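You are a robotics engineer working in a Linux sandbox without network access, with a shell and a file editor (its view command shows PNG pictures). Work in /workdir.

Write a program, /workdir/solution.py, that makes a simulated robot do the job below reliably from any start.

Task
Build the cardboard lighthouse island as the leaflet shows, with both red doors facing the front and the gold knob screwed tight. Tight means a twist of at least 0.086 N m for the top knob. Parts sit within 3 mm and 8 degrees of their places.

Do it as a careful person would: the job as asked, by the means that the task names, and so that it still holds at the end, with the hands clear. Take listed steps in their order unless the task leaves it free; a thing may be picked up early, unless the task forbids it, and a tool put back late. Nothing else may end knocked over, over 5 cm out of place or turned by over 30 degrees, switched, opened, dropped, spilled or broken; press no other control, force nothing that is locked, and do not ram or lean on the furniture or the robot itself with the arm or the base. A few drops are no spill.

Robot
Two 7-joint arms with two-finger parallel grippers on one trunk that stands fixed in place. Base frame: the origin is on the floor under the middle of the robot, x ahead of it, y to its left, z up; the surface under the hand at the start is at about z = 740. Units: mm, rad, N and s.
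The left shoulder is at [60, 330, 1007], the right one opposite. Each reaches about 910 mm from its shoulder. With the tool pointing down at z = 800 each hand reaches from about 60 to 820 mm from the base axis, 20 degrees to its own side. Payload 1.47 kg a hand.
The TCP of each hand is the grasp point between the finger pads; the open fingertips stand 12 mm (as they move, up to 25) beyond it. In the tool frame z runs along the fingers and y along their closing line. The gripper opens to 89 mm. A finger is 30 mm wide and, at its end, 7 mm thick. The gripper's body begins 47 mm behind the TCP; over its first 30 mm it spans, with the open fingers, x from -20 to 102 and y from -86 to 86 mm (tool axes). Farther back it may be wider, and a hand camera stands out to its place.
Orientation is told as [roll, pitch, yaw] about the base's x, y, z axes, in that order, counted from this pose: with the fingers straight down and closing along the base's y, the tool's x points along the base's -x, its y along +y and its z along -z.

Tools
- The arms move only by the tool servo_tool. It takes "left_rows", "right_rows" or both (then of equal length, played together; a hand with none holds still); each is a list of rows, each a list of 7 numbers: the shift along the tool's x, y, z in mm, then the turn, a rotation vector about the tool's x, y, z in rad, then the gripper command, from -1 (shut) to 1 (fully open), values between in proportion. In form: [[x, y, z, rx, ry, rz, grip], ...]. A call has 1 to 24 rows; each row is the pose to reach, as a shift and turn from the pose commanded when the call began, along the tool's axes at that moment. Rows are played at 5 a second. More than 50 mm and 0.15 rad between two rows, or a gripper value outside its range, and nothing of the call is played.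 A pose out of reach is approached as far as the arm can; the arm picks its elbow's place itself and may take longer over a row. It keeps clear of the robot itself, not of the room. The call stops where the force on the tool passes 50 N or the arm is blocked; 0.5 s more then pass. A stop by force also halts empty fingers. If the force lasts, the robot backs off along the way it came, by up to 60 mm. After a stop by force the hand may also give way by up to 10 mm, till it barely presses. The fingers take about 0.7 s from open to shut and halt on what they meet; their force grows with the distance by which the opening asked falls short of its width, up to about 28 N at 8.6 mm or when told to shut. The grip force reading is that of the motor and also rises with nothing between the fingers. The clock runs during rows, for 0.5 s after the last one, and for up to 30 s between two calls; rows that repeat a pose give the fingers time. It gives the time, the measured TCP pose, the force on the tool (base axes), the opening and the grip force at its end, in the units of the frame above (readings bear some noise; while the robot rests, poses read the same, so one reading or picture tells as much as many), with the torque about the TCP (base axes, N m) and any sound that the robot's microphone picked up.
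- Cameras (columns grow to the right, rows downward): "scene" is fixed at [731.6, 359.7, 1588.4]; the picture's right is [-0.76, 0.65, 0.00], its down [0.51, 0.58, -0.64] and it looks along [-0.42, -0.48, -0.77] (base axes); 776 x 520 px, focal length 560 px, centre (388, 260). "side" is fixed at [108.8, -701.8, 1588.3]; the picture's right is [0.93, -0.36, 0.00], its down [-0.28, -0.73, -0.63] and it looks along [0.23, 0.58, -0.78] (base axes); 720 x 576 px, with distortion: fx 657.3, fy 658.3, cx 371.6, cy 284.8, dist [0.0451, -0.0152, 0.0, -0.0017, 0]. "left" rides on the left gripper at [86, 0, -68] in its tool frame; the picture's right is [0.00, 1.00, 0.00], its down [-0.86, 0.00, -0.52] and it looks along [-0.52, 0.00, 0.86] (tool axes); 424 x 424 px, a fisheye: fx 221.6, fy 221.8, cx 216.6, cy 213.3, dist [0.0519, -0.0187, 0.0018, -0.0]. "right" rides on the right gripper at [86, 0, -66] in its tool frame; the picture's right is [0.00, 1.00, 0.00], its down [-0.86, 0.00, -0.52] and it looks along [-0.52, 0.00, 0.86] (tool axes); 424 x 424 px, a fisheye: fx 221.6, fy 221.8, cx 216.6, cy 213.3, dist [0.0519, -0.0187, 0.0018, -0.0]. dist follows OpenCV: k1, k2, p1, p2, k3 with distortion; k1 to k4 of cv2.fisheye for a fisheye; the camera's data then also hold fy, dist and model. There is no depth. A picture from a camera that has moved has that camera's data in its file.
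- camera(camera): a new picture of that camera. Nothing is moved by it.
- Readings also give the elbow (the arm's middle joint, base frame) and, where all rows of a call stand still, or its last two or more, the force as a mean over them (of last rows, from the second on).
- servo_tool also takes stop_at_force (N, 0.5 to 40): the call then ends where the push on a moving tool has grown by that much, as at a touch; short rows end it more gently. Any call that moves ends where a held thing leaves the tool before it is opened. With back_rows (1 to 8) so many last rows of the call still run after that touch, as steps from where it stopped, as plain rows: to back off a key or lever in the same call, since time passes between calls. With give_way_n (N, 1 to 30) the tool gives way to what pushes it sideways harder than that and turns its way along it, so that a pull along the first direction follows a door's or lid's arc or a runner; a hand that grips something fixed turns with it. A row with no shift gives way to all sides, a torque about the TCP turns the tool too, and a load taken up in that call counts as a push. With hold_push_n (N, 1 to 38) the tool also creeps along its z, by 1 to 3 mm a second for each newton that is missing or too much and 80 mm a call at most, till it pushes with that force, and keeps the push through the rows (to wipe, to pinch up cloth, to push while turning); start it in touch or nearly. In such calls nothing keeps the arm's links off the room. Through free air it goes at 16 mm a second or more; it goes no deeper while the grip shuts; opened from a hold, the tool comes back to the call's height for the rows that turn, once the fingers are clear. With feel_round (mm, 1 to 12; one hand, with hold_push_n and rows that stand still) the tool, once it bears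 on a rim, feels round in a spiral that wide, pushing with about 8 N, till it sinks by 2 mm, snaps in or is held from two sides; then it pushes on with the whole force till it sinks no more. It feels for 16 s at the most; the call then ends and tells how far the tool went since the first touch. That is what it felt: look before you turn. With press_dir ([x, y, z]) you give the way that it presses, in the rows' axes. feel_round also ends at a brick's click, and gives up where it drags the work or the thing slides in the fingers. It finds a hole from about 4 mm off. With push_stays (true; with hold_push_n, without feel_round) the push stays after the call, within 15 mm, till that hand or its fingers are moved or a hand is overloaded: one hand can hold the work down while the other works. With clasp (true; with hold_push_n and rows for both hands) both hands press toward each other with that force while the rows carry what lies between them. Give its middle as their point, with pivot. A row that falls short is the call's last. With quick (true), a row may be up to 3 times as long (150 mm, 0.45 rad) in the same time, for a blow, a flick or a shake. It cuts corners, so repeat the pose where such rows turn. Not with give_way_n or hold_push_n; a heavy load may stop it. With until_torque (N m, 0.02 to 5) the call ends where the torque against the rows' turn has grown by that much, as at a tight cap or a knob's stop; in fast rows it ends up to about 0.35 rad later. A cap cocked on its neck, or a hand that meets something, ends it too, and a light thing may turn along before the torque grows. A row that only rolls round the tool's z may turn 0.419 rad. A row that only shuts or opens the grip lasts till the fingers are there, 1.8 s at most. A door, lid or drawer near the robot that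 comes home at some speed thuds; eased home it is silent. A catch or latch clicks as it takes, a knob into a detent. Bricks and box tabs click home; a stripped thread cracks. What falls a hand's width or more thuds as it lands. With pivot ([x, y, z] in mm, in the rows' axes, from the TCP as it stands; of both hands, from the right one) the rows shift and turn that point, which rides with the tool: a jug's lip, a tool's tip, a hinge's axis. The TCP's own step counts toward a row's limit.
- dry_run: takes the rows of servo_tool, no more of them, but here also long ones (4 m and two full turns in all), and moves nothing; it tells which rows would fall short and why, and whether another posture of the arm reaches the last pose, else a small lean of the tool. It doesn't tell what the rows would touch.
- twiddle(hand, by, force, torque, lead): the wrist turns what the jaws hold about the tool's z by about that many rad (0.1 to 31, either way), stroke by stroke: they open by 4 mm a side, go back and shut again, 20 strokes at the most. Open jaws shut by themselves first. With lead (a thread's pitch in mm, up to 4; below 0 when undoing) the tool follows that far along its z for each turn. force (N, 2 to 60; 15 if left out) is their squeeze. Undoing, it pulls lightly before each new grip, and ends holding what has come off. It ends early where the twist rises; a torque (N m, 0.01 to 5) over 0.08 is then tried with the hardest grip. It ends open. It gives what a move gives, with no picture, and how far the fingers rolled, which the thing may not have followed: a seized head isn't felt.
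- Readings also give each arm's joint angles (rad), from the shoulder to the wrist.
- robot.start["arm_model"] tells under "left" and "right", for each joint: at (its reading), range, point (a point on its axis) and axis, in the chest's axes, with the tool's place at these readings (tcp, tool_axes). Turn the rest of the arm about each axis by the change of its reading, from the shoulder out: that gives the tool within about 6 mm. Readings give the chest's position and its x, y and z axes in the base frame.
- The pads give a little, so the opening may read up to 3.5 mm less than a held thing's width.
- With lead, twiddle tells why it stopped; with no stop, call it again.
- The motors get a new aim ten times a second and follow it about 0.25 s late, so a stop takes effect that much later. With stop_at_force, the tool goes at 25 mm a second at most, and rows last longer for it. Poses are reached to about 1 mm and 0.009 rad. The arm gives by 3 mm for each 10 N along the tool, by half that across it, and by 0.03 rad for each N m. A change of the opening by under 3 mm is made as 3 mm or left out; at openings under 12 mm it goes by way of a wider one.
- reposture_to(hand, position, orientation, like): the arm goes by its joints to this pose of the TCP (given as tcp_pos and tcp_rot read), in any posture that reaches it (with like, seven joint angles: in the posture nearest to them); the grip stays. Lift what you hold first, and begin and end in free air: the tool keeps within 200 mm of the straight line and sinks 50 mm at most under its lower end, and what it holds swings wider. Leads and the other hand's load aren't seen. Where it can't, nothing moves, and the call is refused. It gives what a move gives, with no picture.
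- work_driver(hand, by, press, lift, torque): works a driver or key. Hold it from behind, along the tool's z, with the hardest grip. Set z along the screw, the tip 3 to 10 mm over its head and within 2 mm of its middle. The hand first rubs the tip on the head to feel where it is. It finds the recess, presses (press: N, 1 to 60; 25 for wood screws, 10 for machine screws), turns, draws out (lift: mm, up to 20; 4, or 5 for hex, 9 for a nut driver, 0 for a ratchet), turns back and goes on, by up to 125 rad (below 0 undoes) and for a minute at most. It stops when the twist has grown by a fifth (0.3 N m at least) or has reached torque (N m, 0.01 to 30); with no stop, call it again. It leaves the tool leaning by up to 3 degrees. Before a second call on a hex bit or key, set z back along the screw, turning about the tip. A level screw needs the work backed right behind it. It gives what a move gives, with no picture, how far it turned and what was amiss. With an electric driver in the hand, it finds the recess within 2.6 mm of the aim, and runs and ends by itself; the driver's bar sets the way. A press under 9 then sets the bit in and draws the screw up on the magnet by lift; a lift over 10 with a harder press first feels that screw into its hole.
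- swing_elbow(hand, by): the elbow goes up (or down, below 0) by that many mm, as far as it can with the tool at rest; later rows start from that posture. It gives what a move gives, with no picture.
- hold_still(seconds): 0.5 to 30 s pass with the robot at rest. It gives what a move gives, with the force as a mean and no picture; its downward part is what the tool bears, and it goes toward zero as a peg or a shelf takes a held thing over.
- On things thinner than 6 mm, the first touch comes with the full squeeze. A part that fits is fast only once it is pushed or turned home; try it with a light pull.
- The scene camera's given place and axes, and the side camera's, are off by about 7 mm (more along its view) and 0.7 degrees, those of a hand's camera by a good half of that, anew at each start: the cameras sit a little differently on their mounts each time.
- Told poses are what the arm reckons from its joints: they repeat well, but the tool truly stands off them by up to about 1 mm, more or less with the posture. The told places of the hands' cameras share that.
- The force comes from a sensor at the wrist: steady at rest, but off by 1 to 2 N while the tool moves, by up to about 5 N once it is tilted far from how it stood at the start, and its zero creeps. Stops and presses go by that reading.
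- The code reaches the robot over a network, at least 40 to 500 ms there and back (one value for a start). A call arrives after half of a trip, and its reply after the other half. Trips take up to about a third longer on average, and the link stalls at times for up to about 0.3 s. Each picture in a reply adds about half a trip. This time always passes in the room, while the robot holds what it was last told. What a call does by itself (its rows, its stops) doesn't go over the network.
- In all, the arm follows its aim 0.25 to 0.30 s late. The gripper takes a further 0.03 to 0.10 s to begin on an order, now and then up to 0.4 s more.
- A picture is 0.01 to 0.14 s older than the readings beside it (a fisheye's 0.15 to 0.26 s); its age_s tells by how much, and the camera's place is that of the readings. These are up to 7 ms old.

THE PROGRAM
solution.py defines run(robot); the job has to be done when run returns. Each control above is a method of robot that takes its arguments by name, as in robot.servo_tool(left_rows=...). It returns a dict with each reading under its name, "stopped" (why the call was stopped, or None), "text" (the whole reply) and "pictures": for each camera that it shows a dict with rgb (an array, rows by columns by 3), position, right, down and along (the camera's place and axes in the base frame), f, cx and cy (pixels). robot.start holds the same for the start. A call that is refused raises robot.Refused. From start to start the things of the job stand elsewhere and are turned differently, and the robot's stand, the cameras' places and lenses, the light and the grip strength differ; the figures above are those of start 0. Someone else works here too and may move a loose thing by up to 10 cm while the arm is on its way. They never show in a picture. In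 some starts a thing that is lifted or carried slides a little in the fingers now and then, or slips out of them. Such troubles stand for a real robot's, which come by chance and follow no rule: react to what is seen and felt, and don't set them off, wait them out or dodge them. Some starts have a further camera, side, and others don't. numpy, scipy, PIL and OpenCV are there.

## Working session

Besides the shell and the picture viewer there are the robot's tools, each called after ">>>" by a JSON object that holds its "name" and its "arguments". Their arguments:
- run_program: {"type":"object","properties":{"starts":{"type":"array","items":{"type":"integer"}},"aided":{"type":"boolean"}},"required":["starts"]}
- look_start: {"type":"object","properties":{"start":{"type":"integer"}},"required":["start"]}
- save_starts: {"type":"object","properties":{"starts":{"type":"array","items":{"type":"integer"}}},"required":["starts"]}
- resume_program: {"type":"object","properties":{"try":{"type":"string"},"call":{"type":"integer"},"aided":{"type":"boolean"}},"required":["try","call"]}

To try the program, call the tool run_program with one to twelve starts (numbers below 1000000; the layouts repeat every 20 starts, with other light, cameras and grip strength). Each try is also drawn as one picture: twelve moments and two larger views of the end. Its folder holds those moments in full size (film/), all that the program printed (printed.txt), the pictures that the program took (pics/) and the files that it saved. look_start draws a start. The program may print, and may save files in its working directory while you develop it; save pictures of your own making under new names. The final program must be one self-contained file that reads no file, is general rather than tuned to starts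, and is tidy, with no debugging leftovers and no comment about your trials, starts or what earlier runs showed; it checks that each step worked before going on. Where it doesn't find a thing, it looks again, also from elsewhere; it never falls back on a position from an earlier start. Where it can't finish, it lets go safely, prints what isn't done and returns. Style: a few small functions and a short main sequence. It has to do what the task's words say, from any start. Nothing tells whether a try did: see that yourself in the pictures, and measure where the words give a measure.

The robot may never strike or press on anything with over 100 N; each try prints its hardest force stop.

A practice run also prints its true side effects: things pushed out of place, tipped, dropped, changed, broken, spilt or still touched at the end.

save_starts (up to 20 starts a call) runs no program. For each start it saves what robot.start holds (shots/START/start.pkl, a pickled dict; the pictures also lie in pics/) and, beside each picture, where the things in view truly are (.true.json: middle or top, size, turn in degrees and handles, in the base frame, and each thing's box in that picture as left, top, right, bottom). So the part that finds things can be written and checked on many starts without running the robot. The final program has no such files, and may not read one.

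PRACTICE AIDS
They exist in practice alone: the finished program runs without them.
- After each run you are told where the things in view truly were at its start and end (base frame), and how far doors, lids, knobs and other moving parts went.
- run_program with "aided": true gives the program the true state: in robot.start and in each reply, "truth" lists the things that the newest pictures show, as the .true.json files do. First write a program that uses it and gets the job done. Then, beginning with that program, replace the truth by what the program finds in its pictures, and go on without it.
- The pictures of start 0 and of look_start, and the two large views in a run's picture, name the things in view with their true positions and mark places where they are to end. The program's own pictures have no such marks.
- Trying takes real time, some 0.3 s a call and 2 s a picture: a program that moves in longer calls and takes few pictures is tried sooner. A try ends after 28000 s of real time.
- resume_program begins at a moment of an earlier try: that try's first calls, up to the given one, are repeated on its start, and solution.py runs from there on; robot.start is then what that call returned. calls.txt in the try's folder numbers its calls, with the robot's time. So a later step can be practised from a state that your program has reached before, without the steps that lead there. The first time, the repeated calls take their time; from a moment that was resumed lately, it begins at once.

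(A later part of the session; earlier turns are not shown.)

```bash
cd /workdir/dev; wc -l src/*.py; cat src/10_geo.py src/20_kit.py
```

```text
  175 src/10_geo.py
  136 src/20_kit.py
  228 src/30_view.py
  176 src/40_find.py
  247 src/50_hand.py
  152 src/60_plan.py
  225 src/70_table.py
  444 src/80_job.py
 1783 total
import collections
import functools
import itertools

import cv2
import numpy as np
from scipy import ndimage, optimize
from scipy.spatial import ConvexHull
from scipy.spatial.transform import Rotation

# ---------------------------------------------------------------- frames (4 x 4, mm)

DEG = np.pi / 180
norm = np.linalg.norm
inv = np.linalg.inv


def frame(shift=(0, 0, 0), turn=(0, 0, 0)):
    T = np.eye(4)
    T[:3, :3] = cv2.Rodrigues(np.array(turn, float))[0]
    T[:3, 3] = shift
    return T


def spin(angle):
    return frame(turn=(0, 0, angle))


def up(height):
    return frame((0, 0, height))


def apply(T, points):
    return np.asarray(points) @ T[:3, :3].T + T[:3, 3]


def turn_of(T):
    return Rotation.from_matrix(T[:3, :3]).as_rotvec()


def yaw_of(T):
    return np.arctan2(T[1, 0], T[0, 0])


def tilt_of(T):
    return np.arccos(np.clip(T[2, 2], -1, 1))


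def wrap(angle):
    return (angle + np.pi) % (2 * np.pi) - np.pi


def unit(v):
    return v / np.maximum(norm(v, axis=-1, keepdims=True), 1e-9)


def grid(xs, ys, z, step):
    x, y = np.meshgrid(np.arange(*xs, step), np.arange(*ys, step), indexing='ij')
    return np.dstack([x, y, np.full(x.shape, float(z))])


DOWN = frame(turn=(0, np.pi, 0))

# ---------------------------------------------------------------- shapes


class Solid:
    """A convex body, kept as its faces' planes and its edges."""

    def __init__(self, corners):
        hull = ConvexHull(corners)
        self.corners, self.triangles = hull.points[hull.vertices], hull.points[hull.simplices]
        self.middle = (self.corners.min(0) + self.corners.max(0)) / 2
        self.radius = norm(self.corners - self.middle, axis=1).max()
        self.planes = hull.equations[np.unique(hull.equations.round(4), axis=0, return_index=True)[1]]
        face, k = np.nonzero(hull.neighbors > np.arange(len(hull.neighbors))[:, None])
        sides = hull.equations[np.stack([face, hull.neighbors[face, k]], 1)]
        ends = hull.points[np.stack([hull.simplices[face, (k + 1) % 3], hull.simplices[face, (k + 2) % 3]], 1)]
        cosine = (sides[:, 0, :3] * sides[:, 1, :3]).sum(1)
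        real = cosine < 0.99999
        self.ends, self.sides, self.sharp = ends[real], sides[real], cosine[real] < 0.5

    def edges_seen(self, eye):
        facing = self.sides @ np.append(eye, 1) > 0
        return self.ends[(facing[:, 0] != facing[:, 1]) | (facing[:, 0] & self.sharp)]

    def hides(self, points, eye):
        """Which points have this body between them and the eye."""
        rays = eye - points
        along = np.clip(((self.middle - points) * rays).sum(1) / (rays * rays).sum(1), 0, 1)
        near = norm(points + along[:, None] * rays - self.middle, axis=1) < self.radius
        depth = points[near] @ self.planes[:, :3].T + self.planes[:, 3] + 0.05
        rate = rays[near] @ self.planes[:, :3].T
        crossing = -depth / np.where(abs(rate) < 1e-9, 1e-9, rate)
        enter = np.where(rate < -1e-9, crossing, 0).max(1, initial=0)
        near[near] = enter < np.where(rate >= -1e-9, crossing, 1).min(1, initial=1)
        return near

    def depth(self, points):
        """How deep the points lie inside; below zero outside."""
        return -(points @ self.planes[:, :3].T + self.planes[:, 3]).max(1)

    def surface(self, spacing):
        count = int(2 * self.radius / spacing) + 1
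        mix = np.array([(i, j, count - i - j) for i in range(count + 1) for j in range(count + 1 - i)]) / count
        points = (mix @ self.triangles).reshape(-1, 3)
        return np.vstack([self.corners, points[np.unique((points / spacing).round(), axis=0, return_index=True)[1]]])

    def top(self, pose, points, wider=0):
        """The height of the posed body's upper surface over the points' x and y; -inf beside it."""
        planes = self.planes @ inv(pose)
        planes[:, 3] -= wider * norm(planes[:, :2], axis=1)
        rise = np.where(abs(planes[:, 2]) < 1e-6, 1e-6, planes[:, 2])
        heights = -(points[..., :2] @ planes[:, :2].T + planes[:, 3]) / rise
        top = heights[..., rise > 0].min(-1)
        return np.where(top >= heights[..., rise < 0].max(-1), top, -np.inf)


def ring(radius, z, at=(0, 0), count=36):
    angles = np.arange(count) * 2 * np.pi / count
    radius *= 2 / (1 + np.cos(np.pi / count))
    return np.c_[at[0] + radius * np.cos(angles), at[1] + radius * np.sin(angles), np.full(count, float(z))]


def turned(profile, at=(0, 0)):
    """A round body from (diameter, z) pairs."""
    count = 36 if max(d for d, _ in profile) > 12 else 16
    return Solid(np.vstack([ring(d / 2, z, at, count) for d, z in profile]))


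def disc(diameter, bottom, top, at=(0, 0)):
    return turned([(diameter, bottom), (diameter, top)], at)


def prism(polygon, bottom, top):
    return Solid([(x, y, z) for x, y in polygon for z in (bottom, top)])


def box(xs, ys, zs):
    return prism([(x, y) for x in xs for y in ys], *zs)


class Shape:
    """Solids and the rims of the holes (x, y, z, diameter) in their tops."""

    def __init__(self, solids, holes=()):
        self.solids, self.holes = solids, holes
        self.corners = np.vstack([s.corners for s in solids])
        self.middle = (self.corners.min(0) + self.corners.max(0)) / 2
        rims = [ring(d / 2, z, (x, y), 16) for x, y, z, d in holes]
        self.rims = [np.stack([r, np.roll(r, 1, 0)], 1) for r in rims]

    def points(self):
        return np.vstack([solid.surface(5) for solid in self.solids])

    def joined(self, other, pose):
        """This shape with another that stands upright in it."""
        holes = [(*apply(pose, hole[:3]), hole[3]) for hole in other.holes]
        return Shape(self.solids + [Solid(apply(pose, s.corners)) for s in other.solids], [*self.holes, *holes])

    def hides(self, points, eye):
        return np.any([s.hides(points, eye) for s in self.solids], 0)

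    def outline(self, eye, spacing):
        """Evenly spaced points on the edges that the eye sees, and the edges' directions."""
        ends = np.vstack([s.edges_seen(eye) for s in self.solids] + self.rims)
        lengths = norm(ends[:, 1] - ends[:, 0], axis=1)
        total = np.cumsum(lengths)
        marks = np.arange(spacing / 2, total[-1], spacing)
        i = np.searchsorted(total, marks)
        directions = (ends[i, 1] - ends[i, 0]) / lengths[i, None]
        points = ends[i, 1] - directions * (total[i] - marks)[:, None]
        seen = ~self.hides(points, eye)
        return points[seen], directions[seen]


# ---------------------------------------------------------------- the kit
# A part's frame lies in the middle of its underside, z up, a door facing -x.
# The board's frame lies on the mat under the middle of the sea, x away from the front.

ROUND = 24


class Part(Shape):
    """A loose part. Its shape is the same after each of so many turns about z and, if it is plain, upside down.

    grips are (bottom, top, yaw, width), a door is (distance from the axis, half its width), a stem its length."""

    def __init__(self, colour, solids, holes, grips, turns=ROUND, door=None, stem=None):
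        super().__init__(solids + ([disc(5.9, 0, stem)] if stem else []), holes)
        self.colour, self.grips, self.turns, self.door, self.stem = colour, grips, turns, door, stem
        self.coloured, self.middle = solids, np.mean([s.middle for s in solids[:2]], 0)
        self.height, self.body = self.corners[:, 2].max(), np.vstack([s.corners for s in solids])
        self.plain, self.flip = len(solids) == 1 and not stem, up(self.height) @ DOWN


def peg(diameter, bottom, top, at):
    tip = [(diameter * np.cos(a), top + diameter / 2 * (np.sin(a) - 1)) for a in (0, 0.6, 1.2)]
    return turned([(diameter, bottom)] + tip, at)


def tiers(steps, bottom=0):
    """Discs on top of each other from (diameter, top) pairs."""
    bottoms = [bottom] + [top for _, top in steps]
    return [disc(diameter, z, top) for (diameter, top), z in zip(steps, bottoms)]


def bored(colour, steps, bore=10.6):
    return Part(colour, tiers(steps), [(0, 0, steps[-1][1], bore)], [(0, steps[0][1], 0, steps[0][0])])


SEA, ISLAND, ROD_TOP, STUD_TOP, PEG_TOP = 20, 32, 194.5, 207, 84
ROD, BUOY_PEG, MOORING, PLOT = (30, 62), (-66, 95), (-58, -78), (52, -36)
COTTAGE_PEGS, BOAT_PEGS = [(52, -21), (52, -51)], [(-58, -62), (-58, -94)]
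TREE_HOLES = [(-26, 18), (-6, -36)]
SHORE = [(84, 70), (58, 108), (10, 112), (-22, 92), (-44, 50), (-50, 12), (-36, -30), (-12, -66), (28, -92),
         (66, -88), (84, -60)]
MAT_GUESS, TABLE, HOLDER_BOTTOM = 749, -9, 6

MAT = Shape([box((-205, 355), (-360, 360), (TABLE, 0))])
BASE = Shape([box((-89.6, 89.6), (-124.5, 124.5), (3.3, SEA)), prism(SHORE, SEA, ISLAND),
              turned([(10, ISLAND), (10, 192), (6.5, ROD_TOP)], ROD), peg(6, ROD_TOP, STUD_TOP, ROD),
              peg(5.8, SEA, 47.5, BUOY_PEG)]
             + [peg(6, ISLAND, PEG_TOP, at) for at in COTTAGE_PEGS] + [peg(4.6, SEA, 32, at) for at in BOAT_PEGS],
             [(*at, ISLAND, 6.3) for at in TREE_HOLES])
HOLDER = Shape([box((90, 130), (-335, -175), (0, 22))])
LEAFLET = Shape([Solid([(x, y, z) for y in (-210, 210) for x, z in ((152, 0), (305, 265), (325, 0))])])
CLUTTER = Shape(LEAFLET.solids + [box((-2000, -215), (-2000, 2000), (-50, TABLE))])

HULL = [(x * i, y * j) for x, y in ((0, 30), (9, 22), (13, 10)) for i in (1, -1) for j in (1, -1)]
FLAG = [(x, y, z) for x in (-1.3, 1.3) for y, z in ((-2, 21.7), (-33, 21.7), (-8, 67.8), (-2, 67.8))]
PARTS = {
    'tower foot': Part('grey', [disc(58, 0, 20)], [(0, 0, 20, 10.6)],
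                       [(0, 20, yaw, 58) for yaw in range(0, 360, 15)], door=(29, 6)),
    'large white drum': bored('pale', [(53, 16)]),
    'large red drum': bored('red', [(49, 16)]),
    'middle white drum': bored('pale', [(45, 16)]),
    'middle red drum': bored('red', [(41, 16)]),
    'small white drum': bored('pale', [(37, 16)]),
    'small red drum': bored('red', [(33, 16)]),
    'gallery disc': bored('black', [(52, 12)]),
    'lantern drum': bored('yellow', [(30, 20)]),
    'tower roof': bored('red', [(42, 8), (32, 12), (22, 16)]),
    'gold knob': Part('gold', [disc(15.8, 0, 11.5), turned([(21, 11.5), (24.5, 13.7), (24.5, 22.8), (21.6, 25.5),
                                                            (12, 27.4)])], [], [(13, 23, 0, 24.5), (0, 8, 0, 15.8)]),
    'buoy': bored('yellow', [(24, 12), (16, 20)], 6.6),
    'boat': Part('orange', [prism(HULL, 0, 16)], [(0, y, 16, 5.8) for y in (-16, 0, 16)], [(0, 16, 90, 26)], 2),
    'cottage': Part('pale', [box((-17, 17), (-24, 24), (0, 24))], [(0, y, 24, 6.6) for y in (-15, 15)],
                    [(0, 24, 0, 48), (0, 24, 90, 34), (0, 24, 180, 48), (0, 24, 270, 34)], 2, door=(17, 5)),
    'sail': Part('cream', [Solid(FLAG)], [], [(50, 72, 90, 6), (50, 72, 270, 6)], 1, stem=72),
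    'cottage roof': Part('orange', [box((-x, x), (-27, 27), zs) for x, zs in ((21, (0, 8)), (15, (8, 12)), (9, (12, 16)))],
                         [(0, y, 16, 6.6) for y in (-15, 15)], [(0, 16, 0, 54), (0, 8, 90, 42)], 2),
    'fir tree': Part('fir', tiers([(32, 32), (25, 40), (18, 48), (10, 56)], 20), [], [(20, 32, 0, 32)], stem=20),
    'chimney pot': bored('black', [(15, 16)], 6.6),
}


# Heights above its place: over stroke a part is clear of its peg or hole, at meets a near miss stops it,
# under caught it is surely on, and at rests it can go no lower.
Step = collections.namedtuple('Step', 'name place stroke meets caught rests')


def leaflet_steps():
    def step(name, at, z, entry, narrows=0.4, rests=0):
        meets = entry - z - narrows
        return Step(name, frame((*at, z)), entry - z, meets, max(meets - 4.5, (meets + rests) / 2), rests)

    steps, z = [], ISLAND
    for name in list(PARTS)[:10]:
        steps.append(step(name, ROD, z, STUD_TOP, narrows=STUD_TOP - ROD_TOP + 0.8))
        z += PARTS[name].height
    steps += [step('gold knob', ROD, z, STUD_TOP, rests=5.7), step('buoy', BUOY_PEG, SEA, 47.5),
              step('boat', MOORING, SEA, 32), step('cottage', PLOT, ISLAND, PEG_TOP),
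              step('sail', MOORING, SEA, SEA + 16), step('cottage roof', PLOT, ISLAND + 24, PEG_TOP)]
    steps += [step('fir tree', at, SEA, ISLAND) for at in TREE_HOLES]
    return steps + [step('chimney pot', at, ISLAND + 40, PEG_TOP) for at in COTTAGE_PEGS]


# ---------------------------------------------------------------- the hand (tool frame)

OPEN = 88.9


def fingertip(opening):
    """How far the fingertips stand beyond the TCP."""
    return np.interp(opening, [0, 22, 45, 67, OPEN], [24.4, 25.2, 23.8, 19.6, 12])


@functools.lru_cache(None)
def fingers(opening):
    gap, tip = opening / 2, fingertip(opening)
    knuckle = 54 + 0.42 * opening, -34 - 0.3 * opening
    link = [(gap, tip - 42), (gap + 14, tip - 40), knuckle, (knuckle[0], knuckle[1] - 14), (30, -70), (gap / 2, -47)]
    return [solid for s in (1, -1) for solid in (
        box((-15, 15), (s * gap, s * (gap + 7.8)), (tip - 12, tip)),
        box((-15, 15), (s * gap, s * (gap + 13.5)), (tip - 43, tip - 10)),
        Solid([(x, s * y, z) for x in (-14, 14) for y, z in link]))]


PALM = Solid([(x, y, z) for y in (-54, 54) for x, z in ((-24, -47), (32, -47), (38, -160), (-38, -160))])
BEHIND_PALM = [box((-57, -30), (-19, 19), (-123, -80)), disc(100, -290, -150),
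               Solid([(x, y, z) for y in (-17, 17) for x, z in ((70, -76), (99, -64), (112, -88), (35, -132), (32, -112))])]
BODY_POINTS = np.vstack([solid.surface(9) for solid in [PALM] + BEHIND_PALM]
                        + [grid((-24, 33), (-32, 33), -47, 4).reshape(-1, 3)])


@functools.lru_cache(None)
def hand_points(*openings):
    """Points all over the hand with its fingers at each of the openings."""
    return np.vstack([BODY_POINTS] + [solid.surface(6) for opening in openings for solid in fingers(opening)])
```

```bash
cd /workdir/dev; cat src/80_job.py
```

```text
# ---------------------------------------------------------------- taking parts


def face_door(table, thing):
    """The thing as seen from near, its frame turned to its door, and whether that door was seen."""
    hand = table.nearer_hand(thing.middle)
    for more in 0, np.pi, np.pi / 2, -np.pi / 2:
        view = table.peek(hand, thing.middle, yaw_of(thing.pose) + more)
        thing = table.confirm(thing, [view])
        others = [(other.part, other.pose) for other in table.loose if other is not thing]
        turned = door_pose(thing, [view], table.screens + others)
        if turned is not None:
            thing.pose = turned
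            return thing, True
    return thing, False


def plan_taking_over(table, room, giver, held, width):
    """The other hand's plan to set the next part, with a grasp that it can get while the giver holds the part so."""
    taker, step = table.other(giver), table.steps[0]
    meeting = functools.partial(plan_meeting, giver, taker, step.name, held, width)
    return Plan(taker, room, step, seat=table.board @ step.place, suits=meeting)


def plan_standing(table, room, hand, held, width):
    """The poses (one or none) of a hand that stands the next part, held so, on a free spot of the mat."""
    tools = frame(table.free_spot(room, hand)) @ [spin(yaw * DEG) @ held for yaw in range(0, 360, 15)]
    tool = best_pose(hand, room, tools, width, 3, 60)[1]
    return [] if tool is None or PARTS[table.steps[0].name].stem else [tool]


def choose_plan(table, step, thing, oriented=True):
    """The best plan to take a thing, and what has to follow before it can be set: nothing, set_down or hand_over.

    A thing whose door hasn't been seen isn't oriented; it can only be set down where the door shows."""
    room, seat = table.room(without=thing), table.board @ step.place
    for seat, test, sequel in [(seat, None, None), (None, plan_standing, set_down),
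                               (None, plan_taking_over, hand_over), (None, None, set_down)]:
        plans = [Plan(hand, room, step, thing.pose, seat, test and functools.partial(test, table, room, hand))
                 for hand in table.hands if oriented or sequel is set_down]
        if any(plans):
            return min(filter(None, plans), key=lambda plan: plan.cost - (plan.hand.goal is not None)
                       + 0.006 * norm(plan.hand.shoulder - thing.middle)), sequel
    return None, None


def plan_drag(table, thing):
    """The hand, the pose of its shut fingertips on top of a thing, and the shift toward open ground; or None."""
    def hindrance(shift):
        blocked = sum((room.over(points + share * shift)[:, 0] > points[:, 2] + 2).mean() for share in (0.3, 0.6, 1))
        return 300 * blocked + room.crowding(top + shift)

    room, points = table.room(without=thing), apply(thing.pose, thing.part.points)
    top = np.append(thing.middle[:2], max(solid.top(thing.pose, thing.middle, 2) for solid in thing.part.solids))
    leans = np.vstack([ring(angle * DEG, 0, count=count) for angle, count in ((0, 3), (12, 8), (25, 12), (40, 12))])
    tools = [frame(top, lean) @ spin(yaw * DEG) @ DOWN @ up(-fingertip(0)) for lean in leans for yaw in range(0, 360, 20)]
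    for shift in sorted(ring(35, 0, count=16), key=hindrance)[:4]:
        for hand in table.nearer_hand(top), table.other(table.nearer_hand(top)):
            clear = [tool for tool in tools if room.rise(hand, frame(shift) @ tool, hand_points(0))[0] < 2]
            tool = best_pose(hand, room, np.reshape(clear, (-1, 4, 4)), 0, 2, 40)[1]
            if tool is not None:
                return hand, tool, shift
    return None


def drag(table, thing):
    """Draws a thing that can't be grasped a little way, by pressing lightly on its top."""
    plan = plan_drag(table, thing)
    if not plan:
        table.forget(thing)
        raise Trouble(f'no hand reaches the {thing.name}')
    hand, tool, shift = plan
    print('   drag', hand.name, tool[:3, 3], shift, split_lean(tool)[1] / DEG)  #LOG
    hand.asked = 0
    table.travel(hand, up(25) @ tool)
    hand.go(up(-5) @ tool, step=2, stop_at_force=1.5)
    hand.go(frame(shift) @ hand.pose, step=3, hold_push_n=4, press_dir=(-hand.pose[2, :3]).tolist())
    hand.rise(40)
    table.forget(thing)
    raise Moved(f'the {thing.name} had to be drawn into the open', thing.middle + shift)


def loosen(hand, bare_weight):
    """Stands the load upright in its hole and draws it halfway out, making sure that the holder doesn't come along."""
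    pose = hand.pose @ hand.load.pose
    hole, from_hole = apply(pose, (0, 0, 8)), spin(yaw_of(pose)) @ up(-8) @ inv(hand.load.pose)
    for lean in np.vstack([np.zeros(3), ring(2 * DEG, 0, count=4)]):
        tool = frame(hole, lean) @ from_hole
        hand.move(tool, up(9) @ tool, step=2)
        if hand.weigh() < bare_weight + 0.4:
            print('      weight', round(-hand.reply[hand.name + '_ft_force'][2] - bare_weight, 2))  #LOG
            return
        print('      HEAVY', round(-hand.reply[hand.name + '_ft_force'][2] - bare_weight, 2))  #LOG
        hand.go(tool, step=2, stop_at_force=3)
    hand.let_go()
    raise Moved('the holder comes along', hole)


def grip(table, plan, thing, lift=24):
    """Closes the fingers on a thing and lifts it a little."""
    hand, closing = plan.hand, plan.take[:3, 1]
    outward = unit((0, 0, 1) - closing[2] * closing)
    clearance = max(apply(thing.pose, thing.part.corners)[:, 2].max() + 33 - plan.take[2, 3], 15)
    hand.asked = plan.width + GAP
    table.travel(hand, frame(outward * clearance) @ plan.take)
    if not hand.go(plan.take, step=8, stop_at_force=5) and not hand.is_at(plan.take):
        raise Trouble(f'the fingers met something beside the {thing.name}')
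    in_hole = thing.part.stem and tilt_of(thing.pose) < 10 * DEG
    bare_weight = hand.weigh() if in_hole else 0
    if not hand.close_on(plan.width):
        raise Trouble(f'the fingers did not close on the {thing.name}')
    hand.load = Thing(thing.name, inv(hand.pose) @ plan.take @ inv(plan.grasp))
    hand.load.pose[1, 3] = inv(plan.grasp)[1, 3]
    table.forget(thing)
    if in_hole:
        loosen(hand, bare_weight)
    hand.move(frame(outward * lift) @ hand.pose, step=8)
    hand.check_load()


def see_load(hand):
    """Looks at what the hand holds and follows it if it has slid in the fingers; returns the view.

    A picture tells little about the distance, so the load is hardly moved along the line of sight."""
    def fitted(across, pitch, sigma, reaches):
        pivot = view.tool @ facing @ frame((across, 0, 0), (0, pitch, 0))
        pose, support = fit_pose([view], load.part, pivot @ inv(facing) @ load.pose, sigma, reaches, (), pivot)
        moved = inv(view.tool) @ pose @ inv(load.pose)
        doubt = 0.004 * norm(apply(moved, load.middle) - load.middle) + 0.3 * norm(turn_of(moved))
        return support.mean() - doubt, moved

    view, load = hand.look(), hand.load
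    hand.check_load()
    sight = load.middle - hand.mount[:3, 3]
    facing = frame(load.middle, (0, np.arctan2(sight[0], sight[2]), 0))
    fits = [fitted(0, 0, [1, 1, 0.03, 0.005, 0.01, 0.005], (4, 3, 2, 1.5, 1.5))]
    for across, pitch in itertools.product((-8, -4, 0, 4, 8), (-0.2, 0, 0.2)) if fits[0][0] < 0.65 else ():
        merit, moved = fitted(across, pitch, [2, 1, 0.2, 0.01, 0.06, 0.01], (6, 4, 3, 2, 1.5))
        fits.append((merit - 0.06, moved))
    merit, moved = max(fits, key=lambda found: found[0])
    print(f'      held {fits[0][0]:.2f}/{merit:.2f}', np.r_[apply(moved, load.middle) - load.middle, turn_of(moved) / DEG].round(1), hand.opening)  #LOG
    load.pose = moved @ load.pose
    return view


def hand_over(table, giver):
    """Passes a part to the other hand, which takes it so that it can set it."""
    taker, name, held = table.other(giver), giver.load.name, inv(giver.load.pose)
    plan = plan_taking_over(table, table.room(), giver, held, giver.width)
    if not plan:
        raise Trouble(f'the {name} cannot be passed to the {taker.name} hand')
    offer, take = plan_meeting(giver, taker, name, held, giver.width, plan.grasp, plan.width)
    grasp = inv(offer @ giver.load.pose) @ take
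    table.travel(giver, offer)
    see_load(giver)
    offered = Thing(name, giver.pose @ giver.load.pose)
    taker.asked = plan.width + GAP + 6
    taker.move(offered.pose @ grasp @ up(-60))
    views, sigma = [taker.look()], np.array([4, 4, 4, 0.02, 0.02, 0.02])
    offered = refit(fit_silhouette(offered, views, sigma), views, [(Shape(fingers(round(giver.width))), giver.pose)], sigma / 4, (3, 2, 1.5))
    print(f'      offered {offered.match:.2f}', offered.middle - apply(giver.pose, giver.load.middle), [round(norm(split_lean(t)[1]) / DEG) for t in (offer, taker.pose)], round(giver.wound(offer) / DEG), round(taker.wound(taker.pose) / DEG))  #LOG
    taken = taker.go(offered.pose @ grasp, step=8, stop_at_force=4) and taker.close_on(plan.width)
    if taken:
        taker.load = Thing(name, inv(grasp))
    leaving = giver if taken else taker
    leaving.let_go()
    leaving.move(leaving.pose @ up(-70), step=15)
    table.park(leaving)
    if not taken:
        raise Trouble(f'the {name} could not be passed on')


def look_closely(table, step, thing):
    """The thing as the hand that is to take it sees it, from where it will come and, if it is slim, from the side."""
    plan, _ = choose_plan(table, step, thing)
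    hand = plan.hand if plan else table.nearer_hand(thing.middle)
    yaws = [split_lean(plan.take)[0] if plan else 0]
    if thing.part.stem or thing.tilted:
        yaws.insert(0, yaws[0] + np.pi / 2 * hand.side * np.sign(np.pi - hand.wound(tool_at(thing.middle, yaws[0]))))
    hand.asked = min(plan.width + GAP, OPEN) if plan and not thing.part.stem else OPEN
    return table.confirm(thing, [table.peek(hand, thing.middle, yaw) for yaw in yaws])


def take(table, step, attempt):
    """Finds a step's part and gets it into a hand that can set it."""
    thing = table.find(step.name, attempt)
    thing, oriented = face_door(table, thing) if thing.part.door else (look_closely(table, step, thing), True)
    plan, sequel = choose_plan(table, step, thing, oriented)
    if not plan:
        return drag(table, thing)
    hand = plan.hand  #LOG
    print(f'   plan {sequel and sequel.__name__} {hand.name} cost {plan.cost:.1f} match {thing.match:.2f} lean', round(norm(split_lean(plan.take)[1]) / DEG), 'wound', round(hand.wound(plan.take) / DEG), inv(plan.grasp)[:3, 3].round(), thing.middle.round(1), 'tilt', round(tilt_of(thing.pose) / DEG))  #LOG
    grip(table, plan, thing)
    if sequel:
        sequel(table, plan.hand)
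    if sequel is set_down:
        raise Trouble(f'the {step.name} had to be moved to a freer spot')


# ---------------------------------------------------------------- setting parts

NEAR_MISSES = np.vstack([np.zeros((2, 3)), ring(1.1, 0, count=5), ring(2.3, 0, count=8)])


def aim(table, step, hand, place, stuck=False):
    """Looks at the load and the base; returns the tool's pose with the load at a place on the board.

    A load that is stuck lies where the line of sight to it meets the peg's axis, or else the peg's top."""
    view, load = see_load(hand), hand.load
    pose = view.tool @ load.pose
    board = table.see_board(view, apply(table.board @ place, (0, 0, step.meets)), [(load.part, pose)])
    if stuck:
        miss, sight = (board @ place - pose)[:3, 3], (pose - view.camera)[:3, 3] / (pose - view.camera)[2, 3]
        rise = miss[:2] @ sight[:2] / (sight[:2] @ sight[:2] + 0.1)
        rise = rise if rise - miss[2] < step.caught else miss[2] + step.meets
        print(f'      stuck at {-miss[2]:.1f} > {rise - miss[2]:.1f} meets {step.meets:.1f}', (sight * rise - miss)[:2])  #LOG
        load.pose = inv(view.tool) @ frame(sight * np.clip(rise, -7, 7)) @ pose
    seated = board @ place @ inv(load.pose)
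    hand.mount = up(0.4 * (board - table.board)[2, 3]) @ hand.mount
    return seated


def line_up(table, step, hand):
    """Carries the load over its place; returns that place on the board and the tool's pose for it."""
    may_rise, headroom = seat_limits(step)
    for _ in range(3):
        tools = alike(step.name, table.board @ step.place) @ inv(hand.load.pose)
        tool = best_pose(hand, table.room(), tools, hand.width, may_rise + 3, headroom - 12)[1]
        if tool is None:
            raise Trouble(f'the {step.name} cannot be set as it is held')
        place = inv(table.board) @ tool @ hand.load.pose
        table.travel(hand, up(step.stroke + 20) @ tool)
        seated = aim(table, step, hand, place)
        if norm((seated - tool)[:3, 3]) < 5 and norm(turn_of(seated @ inv(tool))) < 4 * DEG:
            return place, seated
    raise Trouble(f'the {step.name} keeps sliding in the fingers')


def lower(step, hand, seated, lowest, force):
    """Lowers the load, slowly where it meets its peg or hole, till it is down or stuck."""
    for _ in range(4):
        heights = [(hand.pose - seated)[2, 3]]
        while heights[-1] > lowest:
            heights.append(max(heights[-1] - (1.2 if -4 < heights[-1] - step.meets < 10 else 4), lowest))
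        if hand.go(*[up(z) @ seated for z in heights], stop_at_force=force - 1):
            break
        touched = hand.pose[2, 3]
        hand.press_down(force)
        if hand.pose[2, 3] > touched - 1.2:
            break
    print(f'      push left {(hand.pose - seated)[2, 3]:.1f} lowest {lowest:.1f} meets {step.meets:.1f}', (hand.pose - seated)[:2, 3], hand.reply[hand.name + '_ft_force'])  #LOG
    hand.check_load()


def push_on(table, step, hand):
    """Sets the load as far down as the hand has room, trying round about if it catches, and lets go."""
    place, seated = line_up(table, step, hand)
    points = hand_points(round(hand.width), round(hand.width + GAP))
    lowest = max(min(table.room().rise(hand, seated, points)[0], seat_limits(step)[0] + 2), step.rests - 1)
    hand.move(up(step.stroke + 8) @ seated, step=8)
    for number, miss in enumerate(NEAR_MISSES):
        on = (hand.pose - seated)[2, 3] < step.caught
        lower(step, hand, seated if on else frame(miss) @ seated, lowest, min(4 + number / 2, 7))
        if (hand.pose - seated)[2, 3] > lowest + 2.5:
            seated = aim(table, step, hand, place, stuck=True)
        if (hand.pose - seated)[2, 3] < max(lowest + 3.2, step.caught if on else 0):
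            hand.let_go()
            return hand.rise(50)
        if (hand.pose - seated)[2, 3] > step.caught:
            hand.move(up(3) @ hand.pose)
    raise Trouble(f"the {step.name} doesn't go on")


def see_seat(table, step, view):
    """A step's place as a view shows it, and the part as it is seen there."""
    seat, part = table.board @ step.place, PARTS[step.name]
    seat = table.see_board(view, seat[:3, 3], [(part, seat)]) @ step.place
    tilt = 0.05 if part.stem else 0.02
    seen = refit(Thing(step.name, seat @ up(step.rests / 2)), [view], table.screens,
                 [0.7, 0.7, 3, tilt, tilt, 0.05], (6, 4, 3, 2, 1.5), seat)
    print(f'      seated {seen.match:.2f}', (inv(seat) @ seen.pose)[:3, 3], turn_of(inv(seat) @ seen.pose) / DEG)  #LOG
    return seat, seen


def is_seated(table, step, hand, yaws):
    """Whether the part sits at its place, as seen from where the hand is (None) or with one of the yaws."""
    for yaw in yaws:
        top = apply(table.board @ step.place, (0, 0, PARTS[step.name].height))
        seat, seen = see_seat(table, step, hand.look() if yaw is None else table.peek(hand, top, yaw))
        if seen.match > (0.22 if step.name == 'fir tree' else 0.45) and norm((seen.pose - seat)[:3, 3]) < 4.5 + step.rests:
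            return True
    return False


def mind_door(table, step):
    """Looks at a seated part's door from the front, and turns the part on its rod till the door faces that way."""
    hand = table.nearer_hand(apply(table.board, step.place[:3, 3]))
    for distance in 85, 80, 90, 70, 100:
        hand.asked = OPEN
        view = table.peek(hand, apply(table.board @ step.place, (-distance, 0, 0)), yaw_of(table.board))
        seat, seen = see_seat(table, step, view)
        turned = door_pose(seen, [view], table.screens)
        if turned is None:
            continue
        askew = yaw_of(inv(seat) @ turned)
        print(f'      door {askew / DEG:.1f}')  #LOG
        if abs(askew) < 4 * DEG or seen.part.turns != ROUND:
            return
        thing = Thing(step.name, seat @ spin(askew))
        plans = [Plan(each, table.room(), step, thing.pose, seat) for each in table.hands]
        plan = min(plans, key=lambda plan: plan.cost)
        if not plan:
            break
        print(f'   plan {plan.hand.name} cost {plan.cost:.1f} lean', round(norm(split_lean(plan.take)[1]) / DEG), 'wound', round(plan.hand.wound(plan.take) / DEG), inv(plan.grasp)[:3, 3].round())  #LOG
        grip(table, plan, thing, lift=1.5)
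        plan.hand.go(up(1.5) @ seat @ inv(plan.hand.load.pose))
        plan.hand.let_go()
        plan.hand.rise(50)
    raise Trouble(f"the {step.name}'s door doesn't face the front")


def tighten(table, step):
    """Screws the knob down with the fingers, centring them anew every two turns."""
    hand, rolled = table.nearer_hand(apply(table.board, step.place[:3, 3])), 0
    hand.width, hand.asked = 24.5, 24.5 + GAP
    view = table.peek(hand, apply(table.board @ step.place, (0, 0, 15)), hand.yaw_for(table.board[:3, 3], np.pi))
    for _ in range(7):
        seat = table.see_board(view, apply(table.board, step.place[:3, 3])) @ step.place
        hand.go(tool_at(apply(seat, (0, 0, 34)), split_lean(hand.pose)[0]), step=8, stop_at_force=6)
        hand.order('twiddle', hand=hand.name, by=12, torque=0.13, lead=1)
        stopped, rolled = hand.reply['stopped'], rolled + hand.reply['fingers rolled']
        hand.let_go()
        view = hand.look()
        seen = refit(Thing(step.name, seat @ up(2)), [view], [], [0.7, 0.7, 3, 0.01, 0.01, 0], (6, 4, 3, 2, 1.5))
        gap = (seen.pose - seat)[2, 3]
        print(f'      twiddle {rolled:.1f} gap {gap:.1f} match {seen.match:.2f}', stopped, (hand.pose - seat)[:3, 3])  #LOG
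        if stopped and 'torque asked' in stopped and (gap < 3 or rolled > 30):
            return hand.rise(50)
        if stopped:
            raise Trouble(f'the knob stopped early ({stopped})')
    raise Trouble("the knob doesn't get tight")


# ---------------------------------------------------------------- the job


def set_down(table, hand):
    """Stands or else lays the load on a free spot of the mat."""
    room, load = table.room(), hand.load
    lying = hand.upright_at(table.free_spot(room, hand) + (0, 0, 40), np.pi / 2)
    tool = [*plan_standing(table, room, hand, inv(load.pose), hand.width), lying][0]
    table.travel(hand, up(40) @ tool)
    hand.go(up(-20) @ tool, step=2, stop_at_force=3)
    table.loose.append(Thing(load.name, hand.pose @ load.pose, 0.5))
    hand.let_go()
    hand.rise(50)


def clear_hands(table, keep_load):
    """Gets the hands free and out of the way."""
    for hand in table.hands:
        if hand.load and not hand.holds:
            hand.load = None
        if hand.holds and not hand.load:
            hand.set_fingers(hand.opening + GAP)
        table.park(hand)
    for hand in table.hands:
        if hand.load and not keep_load:
            set_down(table, hand)
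            table.park(hand)


def recover(table, trouble, attempt):
    for hand in table.hands:
        hand.shunned += [hand.goal] if hand.goal is not None else []
        hand.goal = None
    clear_hands(table, keep_load=attempt % 2 == 1)
    if isinstance(trouble, BaseMoved):
        table.board = table.find_base()
    if isinstance(trouble, Moved):
        table.look_around(np.append(trouble.point[:2], table.floor(trouble.point)))


def set_part(table, step, attempt):
    """Gets a step's part to its place, going on from however the last attempt ended."""
    if not any(hand.load for hand in table.hands):
        hand = table.nearer_hand(apply(table.board, step.place[:3, 3]))
        if attempt and is_seated(table, step, hand, [attempt - 1]):
            return
        take(table, step, attempt)
    hand = next(hand for hand in table.hands if hand.load)
    push_on(table, step, hand)
    yaw = split_lean(hand.pose)[0]
    if not is_seated(table, step, hand, [None, 0, yaw + np.pi / 2, yaw - np.pi / 2]):
        raise Trouble(f'the {step.name} is not at its place')


def build(table, step):
    """Does one step of the leaflet, trying again as long as that makes sense."""
    print('==', step.name, table.hands[0].robot.n, round(max(h.reply['time_s'] for h in table.hands)))  #LOG
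    last = None
    for hand in table.hands:
        hand.goal, hand.shunned = None, []
    for attempt in range(12):
        try:
            if attempt:
                recover(table, last, attempt)
            set_part(table, step, attempt)
            if PARTS[step.name].door:
                mind_door(table, step)
            if step.name == 'gold knob':
                tighten(table, step)
            table.model = table.model.joined(PARTS[step.name], step.place)
            return
        except Trouble as trouble:
            print(f'Trouble with the {step.name}: {trouble}.')
            last = trouble
    raise last


def run(robot):
    table = Table(robot)
    try:
        table.begin()
    except Trouble as trouble:
        return print(f'Nothing is built: {trouble}.')
    finish(table)


def finish(table):
    try:
        while table.steps:
            save_state(table, len(table.steps))  #LOG
            build(table, table.steps[0])
            table.steps.pop(0)
        print('The lighthouse island is built.')
    except Trouble:
        print('Stopping. Not done:', ', '.join(step.name for step in table.steps))
    try:
        clear_hands(table, keep_load=False)
    except Trouble as trouble:
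        print(f'The hands are not clear: {trouble}.')
```

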